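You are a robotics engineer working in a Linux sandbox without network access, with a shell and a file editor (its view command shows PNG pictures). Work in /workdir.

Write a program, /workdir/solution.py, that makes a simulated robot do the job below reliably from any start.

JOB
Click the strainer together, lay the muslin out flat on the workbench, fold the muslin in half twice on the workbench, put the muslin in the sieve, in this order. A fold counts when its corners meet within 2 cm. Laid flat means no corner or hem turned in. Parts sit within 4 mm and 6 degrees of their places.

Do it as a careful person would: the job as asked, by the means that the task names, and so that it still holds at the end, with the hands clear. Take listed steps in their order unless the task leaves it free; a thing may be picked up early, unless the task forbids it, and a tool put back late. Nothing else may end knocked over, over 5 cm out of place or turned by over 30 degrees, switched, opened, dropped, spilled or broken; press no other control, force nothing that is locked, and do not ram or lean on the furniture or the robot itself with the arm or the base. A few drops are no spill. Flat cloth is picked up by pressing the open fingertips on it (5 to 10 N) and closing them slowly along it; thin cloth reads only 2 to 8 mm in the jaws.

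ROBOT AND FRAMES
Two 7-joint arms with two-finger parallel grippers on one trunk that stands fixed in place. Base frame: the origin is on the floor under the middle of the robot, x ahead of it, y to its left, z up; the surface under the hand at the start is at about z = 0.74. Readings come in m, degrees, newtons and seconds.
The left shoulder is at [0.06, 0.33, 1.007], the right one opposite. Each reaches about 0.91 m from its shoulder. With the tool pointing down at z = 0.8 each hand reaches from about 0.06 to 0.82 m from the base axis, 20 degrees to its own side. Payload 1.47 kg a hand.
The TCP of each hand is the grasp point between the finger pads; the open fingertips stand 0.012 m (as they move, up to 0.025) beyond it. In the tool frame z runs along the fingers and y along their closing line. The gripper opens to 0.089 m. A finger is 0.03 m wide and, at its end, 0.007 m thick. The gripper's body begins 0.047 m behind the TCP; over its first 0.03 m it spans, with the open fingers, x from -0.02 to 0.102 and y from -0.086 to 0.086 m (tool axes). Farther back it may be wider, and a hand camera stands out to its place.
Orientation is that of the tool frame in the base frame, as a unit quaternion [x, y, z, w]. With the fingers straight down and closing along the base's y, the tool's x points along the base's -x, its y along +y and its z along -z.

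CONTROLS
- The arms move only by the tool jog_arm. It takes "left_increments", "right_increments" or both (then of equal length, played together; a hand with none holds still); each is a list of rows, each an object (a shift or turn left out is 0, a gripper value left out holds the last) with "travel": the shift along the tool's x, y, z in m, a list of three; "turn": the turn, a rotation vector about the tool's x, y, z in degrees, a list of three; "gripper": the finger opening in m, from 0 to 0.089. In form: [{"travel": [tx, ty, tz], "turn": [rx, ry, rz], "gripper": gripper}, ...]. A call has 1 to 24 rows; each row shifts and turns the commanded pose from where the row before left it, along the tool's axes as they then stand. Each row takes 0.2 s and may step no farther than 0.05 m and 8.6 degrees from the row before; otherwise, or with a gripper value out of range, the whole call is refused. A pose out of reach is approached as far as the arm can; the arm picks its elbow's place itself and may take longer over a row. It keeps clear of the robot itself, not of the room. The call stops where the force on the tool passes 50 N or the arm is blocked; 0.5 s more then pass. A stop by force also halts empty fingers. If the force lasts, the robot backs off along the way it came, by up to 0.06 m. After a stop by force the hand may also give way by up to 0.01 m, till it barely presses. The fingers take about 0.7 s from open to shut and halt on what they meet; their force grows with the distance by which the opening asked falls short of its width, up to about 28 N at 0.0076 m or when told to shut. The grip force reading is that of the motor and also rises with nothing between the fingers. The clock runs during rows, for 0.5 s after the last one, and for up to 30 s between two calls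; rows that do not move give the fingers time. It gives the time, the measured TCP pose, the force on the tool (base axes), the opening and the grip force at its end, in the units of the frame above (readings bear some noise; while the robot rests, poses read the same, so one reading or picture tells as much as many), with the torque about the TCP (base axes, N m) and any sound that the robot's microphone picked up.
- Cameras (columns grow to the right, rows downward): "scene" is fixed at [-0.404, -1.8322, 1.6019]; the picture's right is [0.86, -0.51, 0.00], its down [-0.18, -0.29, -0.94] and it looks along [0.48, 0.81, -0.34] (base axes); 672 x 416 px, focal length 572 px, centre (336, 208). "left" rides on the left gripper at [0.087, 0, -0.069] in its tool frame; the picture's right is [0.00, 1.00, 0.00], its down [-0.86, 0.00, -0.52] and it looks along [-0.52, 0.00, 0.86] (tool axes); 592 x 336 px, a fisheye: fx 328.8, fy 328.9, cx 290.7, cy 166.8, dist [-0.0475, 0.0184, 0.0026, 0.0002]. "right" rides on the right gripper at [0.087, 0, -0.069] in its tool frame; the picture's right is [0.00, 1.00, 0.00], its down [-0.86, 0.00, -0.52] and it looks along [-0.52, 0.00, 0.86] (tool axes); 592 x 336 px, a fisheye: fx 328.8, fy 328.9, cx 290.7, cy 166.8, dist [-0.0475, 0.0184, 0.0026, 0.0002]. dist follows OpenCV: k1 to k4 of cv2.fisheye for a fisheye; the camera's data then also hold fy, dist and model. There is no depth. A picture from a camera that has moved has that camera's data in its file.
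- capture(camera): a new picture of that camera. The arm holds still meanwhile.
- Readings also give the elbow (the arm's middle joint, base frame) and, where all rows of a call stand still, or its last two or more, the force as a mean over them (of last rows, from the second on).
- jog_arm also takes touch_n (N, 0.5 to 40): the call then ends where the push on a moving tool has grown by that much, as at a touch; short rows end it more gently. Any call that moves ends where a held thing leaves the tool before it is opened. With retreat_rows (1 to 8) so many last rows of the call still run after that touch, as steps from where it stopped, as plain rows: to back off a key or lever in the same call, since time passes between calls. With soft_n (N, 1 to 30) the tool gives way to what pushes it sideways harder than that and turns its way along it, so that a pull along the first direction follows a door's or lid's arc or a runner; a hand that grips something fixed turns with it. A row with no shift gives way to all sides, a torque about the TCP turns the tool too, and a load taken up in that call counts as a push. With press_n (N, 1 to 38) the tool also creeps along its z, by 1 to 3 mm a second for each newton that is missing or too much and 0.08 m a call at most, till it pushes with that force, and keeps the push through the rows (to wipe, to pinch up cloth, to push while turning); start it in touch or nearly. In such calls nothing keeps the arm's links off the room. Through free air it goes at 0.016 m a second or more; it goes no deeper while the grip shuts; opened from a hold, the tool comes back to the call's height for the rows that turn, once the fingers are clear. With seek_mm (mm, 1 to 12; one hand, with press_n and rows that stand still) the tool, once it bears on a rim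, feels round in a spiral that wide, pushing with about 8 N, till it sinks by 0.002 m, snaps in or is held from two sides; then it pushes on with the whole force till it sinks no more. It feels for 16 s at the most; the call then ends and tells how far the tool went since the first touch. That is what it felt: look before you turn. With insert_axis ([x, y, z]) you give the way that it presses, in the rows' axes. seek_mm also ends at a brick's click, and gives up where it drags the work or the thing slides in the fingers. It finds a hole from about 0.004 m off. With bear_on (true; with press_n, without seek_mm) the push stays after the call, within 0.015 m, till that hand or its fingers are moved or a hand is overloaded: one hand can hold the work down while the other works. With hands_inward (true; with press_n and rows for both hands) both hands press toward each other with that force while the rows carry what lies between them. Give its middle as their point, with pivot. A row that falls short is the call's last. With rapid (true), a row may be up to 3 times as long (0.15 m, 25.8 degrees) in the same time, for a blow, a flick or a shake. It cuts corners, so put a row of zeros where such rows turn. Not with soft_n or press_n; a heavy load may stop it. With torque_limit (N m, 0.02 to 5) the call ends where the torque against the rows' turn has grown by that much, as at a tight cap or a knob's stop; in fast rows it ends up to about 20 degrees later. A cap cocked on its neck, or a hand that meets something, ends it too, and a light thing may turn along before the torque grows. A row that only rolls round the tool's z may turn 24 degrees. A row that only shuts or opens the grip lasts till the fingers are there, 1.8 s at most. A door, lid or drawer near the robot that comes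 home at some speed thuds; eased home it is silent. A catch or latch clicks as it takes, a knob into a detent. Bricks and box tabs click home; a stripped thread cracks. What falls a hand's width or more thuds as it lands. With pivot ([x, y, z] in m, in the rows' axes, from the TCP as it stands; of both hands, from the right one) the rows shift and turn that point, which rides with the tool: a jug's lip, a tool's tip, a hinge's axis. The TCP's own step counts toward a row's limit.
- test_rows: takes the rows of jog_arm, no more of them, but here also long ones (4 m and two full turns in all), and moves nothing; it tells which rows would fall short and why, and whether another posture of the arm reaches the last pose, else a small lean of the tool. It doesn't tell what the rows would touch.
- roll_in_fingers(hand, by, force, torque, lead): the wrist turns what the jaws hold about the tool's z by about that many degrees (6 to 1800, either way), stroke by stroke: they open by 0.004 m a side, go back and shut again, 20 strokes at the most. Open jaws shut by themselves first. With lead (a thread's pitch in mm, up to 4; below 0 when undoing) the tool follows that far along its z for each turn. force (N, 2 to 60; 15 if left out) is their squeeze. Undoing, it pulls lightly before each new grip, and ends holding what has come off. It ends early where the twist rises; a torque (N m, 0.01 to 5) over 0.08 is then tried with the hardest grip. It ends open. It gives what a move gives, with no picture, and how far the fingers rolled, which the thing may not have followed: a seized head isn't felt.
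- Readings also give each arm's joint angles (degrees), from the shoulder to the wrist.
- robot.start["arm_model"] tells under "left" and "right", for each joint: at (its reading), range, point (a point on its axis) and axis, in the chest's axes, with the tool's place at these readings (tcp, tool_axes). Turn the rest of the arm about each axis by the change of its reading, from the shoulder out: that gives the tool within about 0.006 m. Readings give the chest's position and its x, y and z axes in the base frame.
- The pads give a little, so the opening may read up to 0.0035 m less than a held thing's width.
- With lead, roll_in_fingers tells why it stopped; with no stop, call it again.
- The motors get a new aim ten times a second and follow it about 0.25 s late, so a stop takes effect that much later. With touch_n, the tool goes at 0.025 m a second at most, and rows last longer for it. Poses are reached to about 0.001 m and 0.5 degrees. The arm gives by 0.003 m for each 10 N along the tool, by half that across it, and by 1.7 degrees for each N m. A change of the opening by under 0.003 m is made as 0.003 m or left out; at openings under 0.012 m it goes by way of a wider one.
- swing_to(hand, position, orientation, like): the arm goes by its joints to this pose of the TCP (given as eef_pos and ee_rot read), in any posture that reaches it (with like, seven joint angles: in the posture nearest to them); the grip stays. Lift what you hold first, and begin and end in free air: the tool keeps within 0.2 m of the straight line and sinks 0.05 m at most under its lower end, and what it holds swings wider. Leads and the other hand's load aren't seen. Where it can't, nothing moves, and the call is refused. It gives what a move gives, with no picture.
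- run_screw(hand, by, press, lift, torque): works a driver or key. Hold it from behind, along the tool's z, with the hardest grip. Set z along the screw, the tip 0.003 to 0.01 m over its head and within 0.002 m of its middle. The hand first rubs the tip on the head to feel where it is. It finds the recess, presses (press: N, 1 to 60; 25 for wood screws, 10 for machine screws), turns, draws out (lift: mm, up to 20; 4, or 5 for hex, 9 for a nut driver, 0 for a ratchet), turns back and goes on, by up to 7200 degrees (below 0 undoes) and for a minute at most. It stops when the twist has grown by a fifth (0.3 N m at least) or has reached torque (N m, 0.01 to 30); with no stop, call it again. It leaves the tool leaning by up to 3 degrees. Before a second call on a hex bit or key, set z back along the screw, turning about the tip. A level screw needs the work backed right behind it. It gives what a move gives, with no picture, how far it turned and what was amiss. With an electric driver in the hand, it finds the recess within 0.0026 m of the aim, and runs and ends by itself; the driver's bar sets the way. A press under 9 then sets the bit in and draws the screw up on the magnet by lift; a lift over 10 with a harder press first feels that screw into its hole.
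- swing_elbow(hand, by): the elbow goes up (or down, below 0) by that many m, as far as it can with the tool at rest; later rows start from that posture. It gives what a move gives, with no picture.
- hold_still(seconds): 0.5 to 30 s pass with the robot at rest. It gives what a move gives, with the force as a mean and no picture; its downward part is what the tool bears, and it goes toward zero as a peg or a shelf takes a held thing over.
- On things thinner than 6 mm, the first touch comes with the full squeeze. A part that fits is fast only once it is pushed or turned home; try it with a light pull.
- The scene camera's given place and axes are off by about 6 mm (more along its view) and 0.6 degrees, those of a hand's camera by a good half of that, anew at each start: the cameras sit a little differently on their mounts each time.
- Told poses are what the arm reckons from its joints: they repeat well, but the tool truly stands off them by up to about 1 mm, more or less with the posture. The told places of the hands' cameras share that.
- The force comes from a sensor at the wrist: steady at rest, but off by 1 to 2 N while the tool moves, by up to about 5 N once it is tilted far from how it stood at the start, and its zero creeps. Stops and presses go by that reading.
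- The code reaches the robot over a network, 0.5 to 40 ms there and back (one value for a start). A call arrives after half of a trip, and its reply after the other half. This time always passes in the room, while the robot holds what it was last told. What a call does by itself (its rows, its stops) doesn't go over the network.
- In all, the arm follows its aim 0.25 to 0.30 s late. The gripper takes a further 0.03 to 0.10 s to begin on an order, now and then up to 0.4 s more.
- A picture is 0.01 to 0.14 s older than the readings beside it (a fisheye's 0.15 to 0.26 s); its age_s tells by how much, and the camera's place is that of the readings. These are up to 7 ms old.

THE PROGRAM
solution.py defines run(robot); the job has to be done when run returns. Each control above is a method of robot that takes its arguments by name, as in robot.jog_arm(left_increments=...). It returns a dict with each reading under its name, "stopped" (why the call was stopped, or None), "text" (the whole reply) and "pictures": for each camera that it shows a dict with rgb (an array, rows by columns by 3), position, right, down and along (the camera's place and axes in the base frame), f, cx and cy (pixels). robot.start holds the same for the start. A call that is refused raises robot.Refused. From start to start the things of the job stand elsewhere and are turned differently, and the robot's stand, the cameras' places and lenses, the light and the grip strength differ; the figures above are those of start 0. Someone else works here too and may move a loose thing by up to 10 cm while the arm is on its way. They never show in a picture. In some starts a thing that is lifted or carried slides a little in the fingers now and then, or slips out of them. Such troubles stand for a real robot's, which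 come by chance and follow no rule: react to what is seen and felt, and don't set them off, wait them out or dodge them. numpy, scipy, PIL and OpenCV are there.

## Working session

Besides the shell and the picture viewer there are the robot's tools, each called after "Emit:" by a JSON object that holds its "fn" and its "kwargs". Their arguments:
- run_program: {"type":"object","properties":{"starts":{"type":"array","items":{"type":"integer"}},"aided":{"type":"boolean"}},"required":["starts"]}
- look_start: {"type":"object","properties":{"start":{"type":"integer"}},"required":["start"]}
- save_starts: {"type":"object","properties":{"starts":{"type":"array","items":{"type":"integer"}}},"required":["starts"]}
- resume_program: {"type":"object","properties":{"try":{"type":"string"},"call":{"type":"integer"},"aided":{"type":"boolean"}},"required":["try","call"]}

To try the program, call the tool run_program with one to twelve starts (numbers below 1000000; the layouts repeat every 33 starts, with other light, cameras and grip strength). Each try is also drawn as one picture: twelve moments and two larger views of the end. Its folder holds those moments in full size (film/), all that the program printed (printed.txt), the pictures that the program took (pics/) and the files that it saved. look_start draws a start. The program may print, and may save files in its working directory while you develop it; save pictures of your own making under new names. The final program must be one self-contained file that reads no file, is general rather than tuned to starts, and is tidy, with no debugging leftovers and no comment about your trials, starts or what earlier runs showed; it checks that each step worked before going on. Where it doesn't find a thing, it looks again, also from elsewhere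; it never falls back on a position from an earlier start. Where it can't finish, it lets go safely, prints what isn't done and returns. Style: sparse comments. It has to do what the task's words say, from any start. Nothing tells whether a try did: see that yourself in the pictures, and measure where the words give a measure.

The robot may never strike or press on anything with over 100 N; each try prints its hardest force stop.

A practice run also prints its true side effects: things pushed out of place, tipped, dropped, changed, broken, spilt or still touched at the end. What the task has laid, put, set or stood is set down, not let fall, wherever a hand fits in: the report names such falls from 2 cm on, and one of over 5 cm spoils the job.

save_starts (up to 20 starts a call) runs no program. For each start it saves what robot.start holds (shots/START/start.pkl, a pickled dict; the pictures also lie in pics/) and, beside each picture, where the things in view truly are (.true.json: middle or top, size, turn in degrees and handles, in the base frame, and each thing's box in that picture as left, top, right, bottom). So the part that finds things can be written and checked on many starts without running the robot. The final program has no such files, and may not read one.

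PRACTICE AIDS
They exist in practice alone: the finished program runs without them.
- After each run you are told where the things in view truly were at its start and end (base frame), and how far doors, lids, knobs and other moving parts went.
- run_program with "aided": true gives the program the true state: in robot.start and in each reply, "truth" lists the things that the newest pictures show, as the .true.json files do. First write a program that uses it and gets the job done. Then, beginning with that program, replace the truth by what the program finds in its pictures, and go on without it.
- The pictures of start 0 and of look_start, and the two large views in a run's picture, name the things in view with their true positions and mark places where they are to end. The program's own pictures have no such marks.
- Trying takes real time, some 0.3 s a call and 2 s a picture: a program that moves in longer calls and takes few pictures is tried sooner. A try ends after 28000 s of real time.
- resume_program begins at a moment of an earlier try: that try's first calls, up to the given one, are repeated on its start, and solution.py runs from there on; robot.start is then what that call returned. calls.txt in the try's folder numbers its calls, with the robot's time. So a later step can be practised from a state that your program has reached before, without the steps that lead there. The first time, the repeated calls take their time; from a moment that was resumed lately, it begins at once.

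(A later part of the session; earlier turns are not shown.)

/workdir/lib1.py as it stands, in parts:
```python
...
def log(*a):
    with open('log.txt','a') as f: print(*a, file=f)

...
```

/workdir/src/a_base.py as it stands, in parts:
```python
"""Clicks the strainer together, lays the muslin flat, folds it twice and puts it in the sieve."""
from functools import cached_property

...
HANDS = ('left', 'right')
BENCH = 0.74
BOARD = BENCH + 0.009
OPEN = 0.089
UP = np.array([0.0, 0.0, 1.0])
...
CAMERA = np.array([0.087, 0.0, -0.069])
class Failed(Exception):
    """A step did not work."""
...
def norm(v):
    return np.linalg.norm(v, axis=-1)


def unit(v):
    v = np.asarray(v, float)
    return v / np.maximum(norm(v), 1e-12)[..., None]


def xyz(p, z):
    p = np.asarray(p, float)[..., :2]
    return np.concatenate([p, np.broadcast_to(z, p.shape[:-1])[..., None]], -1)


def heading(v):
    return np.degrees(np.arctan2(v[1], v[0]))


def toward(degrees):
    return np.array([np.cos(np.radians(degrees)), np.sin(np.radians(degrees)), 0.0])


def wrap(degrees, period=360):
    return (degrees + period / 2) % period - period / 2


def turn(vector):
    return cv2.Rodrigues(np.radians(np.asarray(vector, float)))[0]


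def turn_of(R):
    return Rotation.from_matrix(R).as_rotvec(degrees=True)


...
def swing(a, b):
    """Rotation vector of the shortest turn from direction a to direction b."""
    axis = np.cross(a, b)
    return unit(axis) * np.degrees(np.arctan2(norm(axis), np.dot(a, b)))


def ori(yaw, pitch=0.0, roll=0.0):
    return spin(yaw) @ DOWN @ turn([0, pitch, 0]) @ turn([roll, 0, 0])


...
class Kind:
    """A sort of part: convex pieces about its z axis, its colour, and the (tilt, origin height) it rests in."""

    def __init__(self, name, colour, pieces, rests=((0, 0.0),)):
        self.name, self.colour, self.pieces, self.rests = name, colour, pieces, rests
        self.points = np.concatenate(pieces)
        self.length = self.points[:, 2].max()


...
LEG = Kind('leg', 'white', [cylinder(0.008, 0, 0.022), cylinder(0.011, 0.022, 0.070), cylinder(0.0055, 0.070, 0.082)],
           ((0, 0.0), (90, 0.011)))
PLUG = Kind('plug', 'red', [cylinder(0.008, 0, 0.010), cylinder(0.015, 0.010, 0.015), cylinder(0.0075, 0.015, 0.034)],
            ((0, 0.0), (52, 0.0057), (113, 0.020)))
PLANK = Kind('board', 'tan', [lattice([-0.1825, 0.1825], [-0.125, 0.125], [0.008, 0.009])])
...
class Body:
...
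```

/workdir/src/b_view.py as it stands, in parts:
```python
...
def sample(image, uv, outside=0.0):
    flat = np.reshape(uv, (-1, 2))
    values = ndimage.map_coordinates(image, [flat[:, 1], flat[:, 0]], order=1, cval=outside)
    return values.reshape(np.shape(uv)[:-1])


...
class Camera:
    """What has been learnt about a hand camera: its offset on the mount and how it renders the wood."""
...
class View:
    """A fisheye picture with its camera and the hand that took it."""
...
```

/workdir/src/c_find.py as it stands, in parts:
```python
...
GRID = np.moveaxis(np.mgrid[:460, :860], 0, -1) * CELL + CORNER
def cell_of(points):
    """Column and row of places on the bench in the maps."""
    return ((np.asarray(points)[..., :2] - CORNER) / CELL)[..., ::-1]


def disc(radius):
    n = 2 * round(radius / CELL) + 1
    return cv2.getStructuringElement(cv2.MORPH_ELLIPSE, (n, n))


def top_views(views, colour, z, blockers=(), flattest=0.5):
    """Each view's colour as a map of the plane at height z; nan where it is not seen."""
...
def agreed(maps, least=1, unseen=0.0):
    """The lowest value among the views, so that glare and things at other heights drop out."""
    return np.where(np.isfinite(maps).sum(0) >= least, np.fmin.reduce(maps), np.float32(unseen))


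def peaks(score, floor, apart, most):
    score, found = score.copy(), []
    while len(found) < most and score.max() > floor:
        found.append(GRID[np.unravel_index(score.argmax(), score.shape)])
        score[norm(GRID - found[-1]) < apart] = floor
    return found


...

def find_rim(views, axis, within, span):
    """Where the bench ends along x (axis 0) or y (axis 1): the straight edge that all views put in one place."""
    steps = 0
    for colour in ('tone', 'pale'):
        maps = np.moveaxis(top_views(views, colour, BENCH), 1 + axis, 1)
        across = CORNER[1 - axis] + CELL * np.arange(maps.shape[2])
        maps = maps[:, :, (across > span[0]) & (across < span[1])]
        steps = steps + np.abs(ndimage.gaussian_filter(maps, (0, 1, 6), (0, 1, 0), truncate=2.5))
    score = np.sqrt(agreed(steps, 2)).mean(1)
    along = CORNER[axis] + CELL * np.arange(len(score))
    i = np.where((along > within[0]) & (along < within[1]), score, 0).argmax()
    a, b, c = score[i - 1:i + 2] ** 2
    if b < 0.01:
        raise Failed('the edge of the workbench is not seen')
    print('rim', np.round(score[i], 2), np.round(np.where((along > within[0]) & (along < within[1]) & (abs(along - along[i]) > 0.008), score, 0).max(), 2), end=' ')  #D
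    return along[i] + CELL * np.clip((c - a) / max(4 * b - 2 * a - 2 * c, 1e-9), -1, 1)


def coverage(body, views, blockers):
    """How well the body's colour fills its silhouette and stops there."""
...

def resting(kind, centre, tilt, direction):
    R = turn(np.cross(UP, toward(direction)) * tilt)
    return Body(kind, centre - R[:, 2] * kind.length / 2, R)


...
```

View /workdir/tmp/m.jpg

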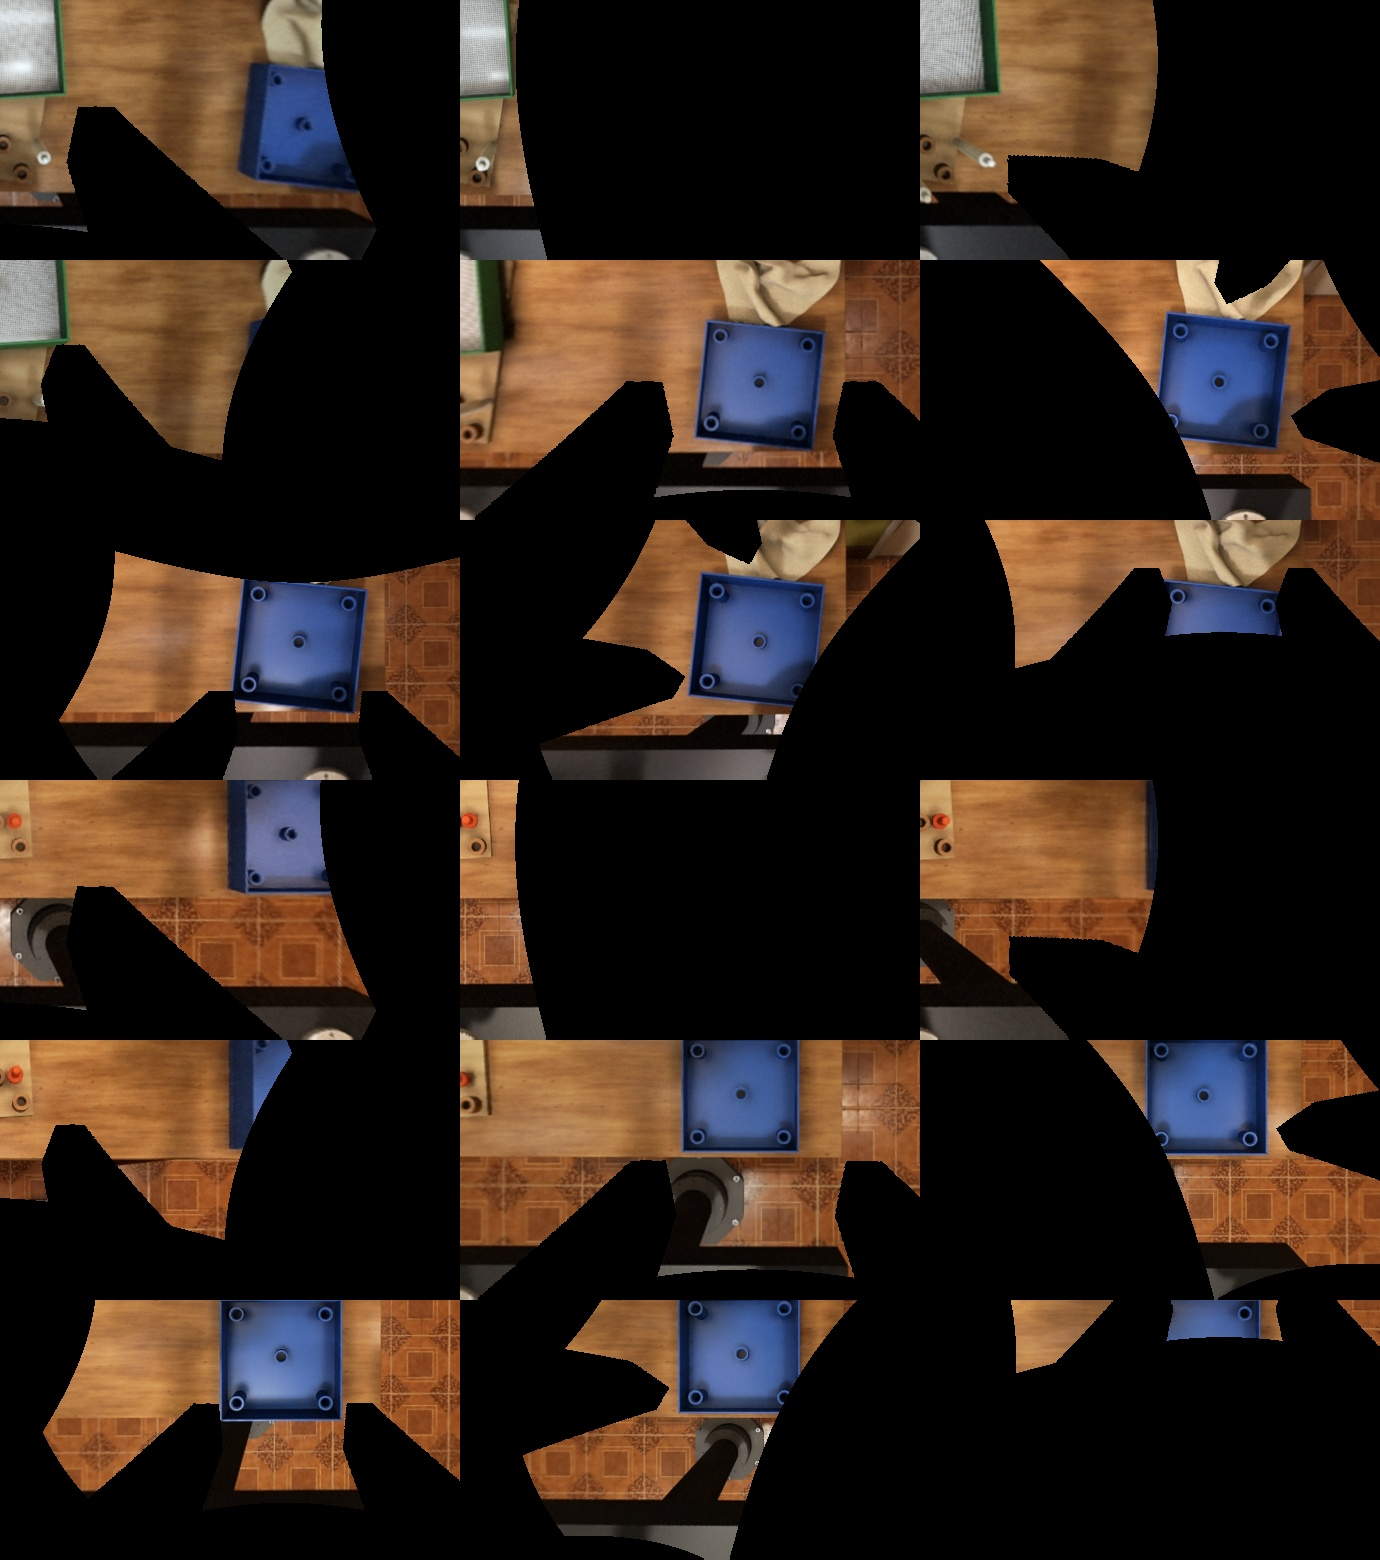

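```bash
cd /workdir; cat > src/d_arm.py <<'E'
# ---------------------------------------------------------------- moving

Pose = namedtuple('Pose', 'p R opening', defaults=(None,))


def raised(pose, by):
    return pose._replace(p=pose.p + UP * by)


def lean_and_yaw(R):
    lean = swing(-UP, R[:, 2])
    return lean, heading(-(turn(-lean) @ R)[:, 0])


def look_pose(target, distance, yaw, lean=0.0):
    """The hand pose whose camera sees the target along a ray that leans so far from the vertical."""
    R = ori(yaw, 25 - lean)
    return Pose(np.asarray(target) - R @ (turn([0, -25, 0]) @ UP * distance + CAMERA), R, OPEN)


class Rig:
    """The robot's controls and its latest readings."""

    def __init__(self, robot):
        self.robot, self.read = robot, dict(robot.start)
        self.snapped = False
        self.left, self.right = (Arm(self, name, robot.start['arm_model'][name]) for name in HANDS)

    def call(self, control, **arguments):
        try:
            reply = getattr(self.robot, control)(**arguments)
        except self.robot.Refused as refusal:
            raise Failed(f'{control} was refused: {refusal}')
        self.read.update(reply)
        self.snapped |= 'snap' in str(reply.get('heard'))
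        return reply

    def play(self, paths, **options):
        """Runs one row per pose; tells whether a touch ended it."""
        rows = {arm.name + '_increments': arm.rows(path) for arm, path in paths.items()}
        for i in range(0, len(next(iter(paths.values()))), 24):
            stopped = self.call('jog_arm', **{key: value[i:i + 24] for key, value in rows.items()}, **options)['stopped']
            if stopped and options and 'left the tool' not in stopped:
                return True
            if stopped:
                raise Failed(stopped)
            for arm, path in paths.items():
                if not options and norm(arm.p - path[:i + 24][-1].p) > 0.012:
                    raise Failed(f'the {arm.name} hand fell short')
        return False

    def go(self, ways, step=0.04, **options):
        """Moves each arm through its list of poses, all in step."""
        paths = {arm: [arm.pose] for arm in ways}
        for goals in zip(*ways.values()):
            legs = [(path, path[-1], goal, turn_of(goal.R @ path[-1].R.T)) for path, goal in zip(paths.values(), goals)]
            count = 1 + int(max(max(norm(b.p - a.p) / step, norm(vector) / 8) for _, a, b, vector in legs))
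            for path, a, b, vector in legs:
                path += [Pose(a.p + (b.p - a.p) * t, turn(vector * t) @ a.R, b.opening) for t in np.arange(1, count + 1) / count]
        return self.play({arm: path[1:] for arm, path in paths.items()}, **options)


class Arm:
    def __init__(self, rig, name, model):
        self.rig, self.name, self.camera = rig, name, Camera()
        chest, origin = np.array(rig.read['chest axes']), np.array(rig.read['chest position'])
        self.zero, self.limits = np.array(model['at']), np.array(model['range'])
        self.pivots, self.axes = model['point'] @ chest + origin, unit(model['axis'] @ chest)
        self.home = Pose(model['tcp'] @ chest + origin, (model['tool_axes'] @ chest).T)
        self.shoulder = self.pivots[0]

    p = property(lambda self: np.array(self.rig.read[self.name + '_eef_pos'], float))
    R = property(lambda self: Rotation.from_quat(self.rig.read[self.name + '_ee_rot']).as_matrix())
    pose = property(lambda self: Pose(self.p, self.R))
    opening = property(lambda self: self.rig.read[self.name + '_opening'])
    force = property(lambda self: np.array(self.rig.read[self.name + '_contact_force'], float))
    joints = property(lambda self: np.array(self.rig.read[self.name + '_joint angles'], float))

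    def forward(self, joints):
        R, t, pivots, axes = np.eye(3), np.zeros(3), [], []
        for pivot, axis, angle in zip(self.pivots, self.axes, joints - self.zero):
            pivots.append(R @ pivot + t)
            axes.append(R @ axis)
            R = R @ turn(axis * angle)
            t = pivots[-1] - R @ pivot
        return R @ self.home.p + t, R @ self.home.R, np.array(pivots), np.array(axes)

    def posture(self, pose):
        """Joint angles, elbow up, that reach the pose with room to spare, or None."""
        wrist = pose.p - pose.R[:, 2] * 0.247 - self.shoulder
        if norm(wrist[:2]) < 0.2 or norm(wrist) > 0.72:
            return None
        q = np.array([heading(wrist) * np.sign(self.axes[0][2]), 10, 0, 115, 0, 55, 0.0])
        _, R, _, axes = self.forward(q)
        q[6] = wrap(lean_and_yaw(pose.R)[1] - lean_and_yaw(R)[1]) * np.sign(axes[6][2])
        ease = np.array([1, 1, 0.15, 1, 1, 1, 1])
        for _ in range(40):
            p, R, pivots, axes = self.forward(q)
            error = np.r_[pose.p - p, 0.2 * np.radians(turn_of(pose.R @ R.T))]
            if norm(error) < 5e-4:
                return q if (q > self.limits[:, 0] + 10).all() and (q < self.limits[:, 1] - 10).all() and q[3] < 150 else None
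            J = np.c_[np.cross(axes, p - pivots), 0.2 * axes].T * ease
            change = np.degrees(ease * (J.T @ np.linalg.solve(J @ J.T + 2e-4 * np.eye(6), error)))
            q = q + change * min(1, 20 / np.abs(change).max())
        return None

    def reaches(self, *poses):
        return all(self.posture(pose) is not None for pose in poses)

    def leaned(self, point, R, beyond=0.0, room=0.0):
        """The pose with `point` so far beyond the TCP, leaning no more than the reach needs."""
        sideways = np.cross(unit(xyz(point - self.shoulder, 0)), UP)
        for lean in (0, 8, -8, 16, -16, 24, 32, 40, 48):
            tool = turn(sideways * lean) @ R
            pose = Pose(point - tool[:, 2] * beyond, tool)
            if self.reaches(pose, raised(pose, room)):
                return pose
        raise Failed(f'{np.round(point, 2)} is out of reach')

    def outward(self, point):
        """The yaw in the middle of the wrist's range over this point."""
        return heading(point[:2] - self.shoulder[:2]) + 180

    def yaw_at(self, joints):
        """The tool's yaw, counted on through the wrist's range without wrapping."""
        _, R, _, axes = self.forward(joints * [1, 1, 1, 1, 1, 1, 0])
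        rough = lean_and_yaw(R)[1] % 360 + joints[6] * np.sign(axes[6][2])
        return rough + wrap(lean_and_yaw(self.forward(joints)[1])[1] - rough)

    def between(self, start, goal, step):
        """Poses along the straight line that keep the wrist within its range."""
        postures = [self.joints if norm(start.p - self.p) < 0.1 else self.posture(start), self.posture(goal)]
        if any(q is None for q in postures):
            raise Failed(f'{np.round(goal.p, 2)} is out of reach')
        a, b = (np.r_[pose.p, lean_and_yaw(pose.R)[0], self.yaw_at(q)] for pose, q in zip((start, goal), postures))
        count = 1 + int(max(norm(b[:3] - a[:3]) / step, norm(b[3:] - a[3:]) / 7.5))
        return [Pose(x[:3], turn(x[3:6]) @ ori(x[6]), goal.opening) for x in np.linspace(a, b, count, False)] + [goal]

    def rows(self, path):
        rows = []
        for a, b in zip([self.pose] + path, path):
            rows.append({'travel': (a.R.T @ (b.p - a.p)).tolist(), 'turn': turn_of(a.R.T @ b.R).tolist()})
            if b.opening is not None:
                rows[-1]['gripper'] = float(np.clip(b.opening, 0, OPEN))
        return rows

    def move(self, *poses, **options):
        return self.rig.go({self: poses}, **options)

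    def grip(self, opening):
        self.rig.call('jog_arm', **{self.name + '_increments': [{'gripper': float(opening)}]})

    def travel(self, goal, over=BENCH + 0.19):
        """Goes up to a safe height, across, and down to the goal."""
        start, end = (raised(pose, max(0, over - pose.p[2])) for pose in (self.pose, goal))
        if start.p[2] > self.p[2] + 0.09:
            self.move(start)
        self.move(start, *self.between(start, end, 0.045)[1:], goal, step=0.048)

    def press(self, force, rows=6, **options):
        """Pushes straight down."""
        self.rig.play({self: [self.pose] * rows}, press_n=force, insert_axis=(-self.R[2]).tolist(), **options)

    def look(self, pose=None):
        if pose:
            self.travel(pose)
        self.rig.call('hold_still', seconds=0.5)
        picture = self.rig.call('capture', camera=self.name)['pictures'][self.name]
        return View(picture, self.camera, self.p, self.R, self.opening)

    def look_round(self, point, height, rolls):
        """Pictures from above a point with the wrist rolled between them, so that the camera's offsets cancel."""
        rolls = sorted(rolls, reverse=self.yaw_at(self.joints) > self.outward(point))
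        for lean in (0, 8, 16, 24, 32, 40):
            tilt = turn(np.cross(unit(xyz(point - self.shoulder, 0)), UP) * lean)
            poses = [Pose(point + tilt @ UP * height, tilt @ ori(self.outward(point) + roll), OPEN) for roll in rolls]
            poses = [pose._replace(p=np.maximum(pose.p, [0.31, -1, 0])) for pose in poses]
            if self.reaches(*poses, raised(poses[0], max(0, BENCH + 0.19 - poses[0].p[2]))):
                break
        views = [self.look(poses[0])]
        for change in np.diff(rolls):
            count = int(abs(change) / 23) + 1
            self.rig.call('jog_arm', **{self.name + '_increments': [{'turn': [0, 0, float(-change / count)]}] * count})
            views.append(self.look())
        return views


E
sed -i 's/^from functools import cached_property/from collections import namedtuple\nfrom functools import cached_property/' src/a_base.py
python3 - <<'E'
s=open('/workdir/src/c_find.py').read()
a=s.index('def resting'); 
s=s[:a]+'''def resting(kind, xy, tilt, direction, support):
    R = turn(np.cross(UP, toward(direction)) * tilt)
    return Body(kind, xyz(xy[:2] - R[:2, 2] * kind.length / 2, support - (kind.points @ R[2]).min()), R)


def best_fit(guesses, views, blockers):
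    """The guess that fits best when slid about on its support; its match then includes the coverage."""
    bodies = [fit(guess, views, 'xyw' if guess.tilt > 1 else 'xy', (8, 4, 2), blockers) for guess in guesses]
    for body in bodies:
        body.match += coverage(body, views, blockers)
    return max(bodies, key=lambda body: body.match)


def find_parts(kind, views, blockers, floor):
    """All loose legs or plugs that the views show, the surest first."""
    found = []
    for z in (BENCH + 0.078, BENCH + 0.018) if kind is LEG else (BENCH + 0.018,):
        seen = agreed(top_views(views, 'plastic' if kind is LEG else 'red', z, blockers), 2)
        smooth = cv2.GaussianBlur(seen, (0, 0), 2.5)
        labels = ndimage.label(smooth > 0.1)[0]
        score = (smooth - 1.5 * cv2.GaussianBlur(seen, (0, 0), 14)) * (cv2.dilate(floor, disc(0.02)) < BENCH + 0.04)
        for xy in peaks(score, 0.12, 0.03, 8):
            blob = GRID[labels == sample(labels, np.round(cell_of(xy)))]
            if np.ptp(blob, axis=0).max() > 0.2 or any(norm(xyz(xy, z) - other.centre) < 0.025 for other in found):
                continue
            if kind is PLUG:
                attitudes = [(tilt, a) for tilt in kind.rests for a in range(0, 360 if tilt else 1, 60)]
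            elif z > BENCH + 0.05:
                attitudes = [(0, 0)]
            else:
                xy = blob.mean(0)
                along = heading(np.linalg.svd(blob - xy, full_matrices=False)[2][0])
                attitudes = [(90, along), (90, along + 180)]
            support = min(sample(floor, cell_of(xy)), BOARD)
            body = best_fit([resting(kind, xy, *attitude, support) for attitude in attitudes], views, blockers)
            if body.match > (0.55 if body.tilt < 1 else 0.85):
                found.append(body)
    found.sort(key=lambda body: -body.match)
    return [a for i, a in enumerate(found) if all(norm(a.centre - b.centre) > 0.02 for b in found[:i])]


def refit_part(part, views, blockers):
    """The part as close views show it, or None if it is no longer there."""
    kind, xy, along = part.kind, part.centre, heading(part.axis)
    if kind is PLUG:
        attitudes = [(tilt, along + a) for tilt in kind.rests for a in range(0, 360 if tilt else 1, 45)]
    else:
        attitudes = [(0, 0)] if part.tilt < 30 else [(90, along), (90, along + 180)]
    best = best_fit([resting(kind, xy, *a, z) for a in attitudes for z in (BENCH, BOARD)], views, blockers)
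    best = best_fit([best], views, blockers)
    free = fit(best, views, 'xyzuvw' if best.tilt > 1 else 'xyz', (8, 4, 2), blockers)
    free.match += coverage(free, views, blockers)
    log('refit', best.centre, round(best.tilt), round(best.match, 2), 'free', free.centre, round(free.tilt), round(free.match, 2))  #D
    best = free if free.match > best.match + 0.25 else best
    return best if best.match > 0.55 else None


'''
s=s.replace("def find_rim(views, axis, within, span):","def find_rim(views, axis, within, span, blockers):").replace("top_views(views, colour, BENCH), 1 + axis","top_views(views, colour, BENCH, blockers), 1 + axis").replace("    print('rim'","    log('rim'").replace(", end=' ')  #D",")  #D")
s=s.replace("""    score = np.sqrt(agreed(steps, 2)).mean(1)
""","""    seen = np.isfinite(steps).sum(0) > 1
    score = np.sqrt(np.minimum(agreed(steps, 2), 0.2)).sum(1) / (seen.sum(1) + 10)
""")
open('/workdir/src/c_find.py','w').write(s)
s=open('/workdir/src/a_base.py').read()
s=s.replace("and the (tilt, origin height) it rests in","and the tilts it can rest at").replace("rests=((0, 0.0),)","rests=(0,)").replace("((0, 0.0), (90, 0.011))","(0, 90)").replace("((0, 0.0), (52, 0.0057), (113, 0.020))","(0, 52, 113)")
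open('/workdir/src/a_base.py','w').write(s)
E
grep -h -A14 "0.204" runs/02[0-2]_start7/log.txt | cut -c1-170 | head -20; grep -h '!!' runs/*/log.txt | cut -c1-260 | sed 's/[0-9.]\+/N/g' | sort | uniq -c | sort -rn | head -20
```

```text
     31    !! ["stopped in row N (right hand): the force on the tool changed by as much as was asked; the commanded pose now lies on the row's line, as far along as the tool got"]
     25    !! ['stops so far: N, the hardest at N N']
     17    !! ["stopped in row N (left hand): the force on the tool changed by as much as was asked; the commanded pose now lies on the row's line, as far along as the tool got"]
     11    !! ['head pan, tilt: [N, N]']
      9    !! ['left hand out of reach, approached as far as the arm can: row N (row N: the arm would meet the other arm; short by N m and N degrees)']
      3    !! ['right hand out of reach, approached as far as the arm can: row N (row N: the arm is stretched; short by N m and N degrees)']
      3    !! ["right hand out of reach, approached as far as the arm can: row N (row N: the arm would meet the robot's body; short by N m and N degrees)"]
      2    !! ['the left tool went since the first touch: [-N, -N, -N]', 'heard: snap', 'stopped in row N (left hand): it sank and bears again, or is held from two sides; the commanded pose is now the measured one']
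      2    !! ['heard: snap']
      2    !! ['heard: snap', 'stops so far: N, the hardest at N N']
      1    !! ['the left tool went since the first touch: [N, N, -N]']
      1    !! ['the left tool went since the first touch: [N, -N, N]']
      1    !! ['the left tool went since the first touch: [-N, N, N]']
      1    !! ['stopped in row N (right hand): the held thing left the tool; the commanded pose is now the measured one']
      1    !! ['stopped in row N (left hand): the held thing left the tool; the commanded pose is now the measured one']
      1    !! ['right hand out of reach, approached as far as the arm can: row N (row N: the arm would meet the other arm; short by N m and N degrees)']
      1    !! ['left hand out of reach, approached as far as the arm can: row N (row N: joint N, N at its end (N is at the shoulder); short by N m and N degrees)']
      1    !! ['heard: thud, thud']
      1    !! ['heard: thud, thud', 'stopped in row N (left hand): the held thing left the tool; the commanded pose is now the measured one']
      1    !! ["left hand out of reach, approached as far as the arm can: row N (row N: the arm would meet the robot's body; short by N m and N degrees)"]
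```

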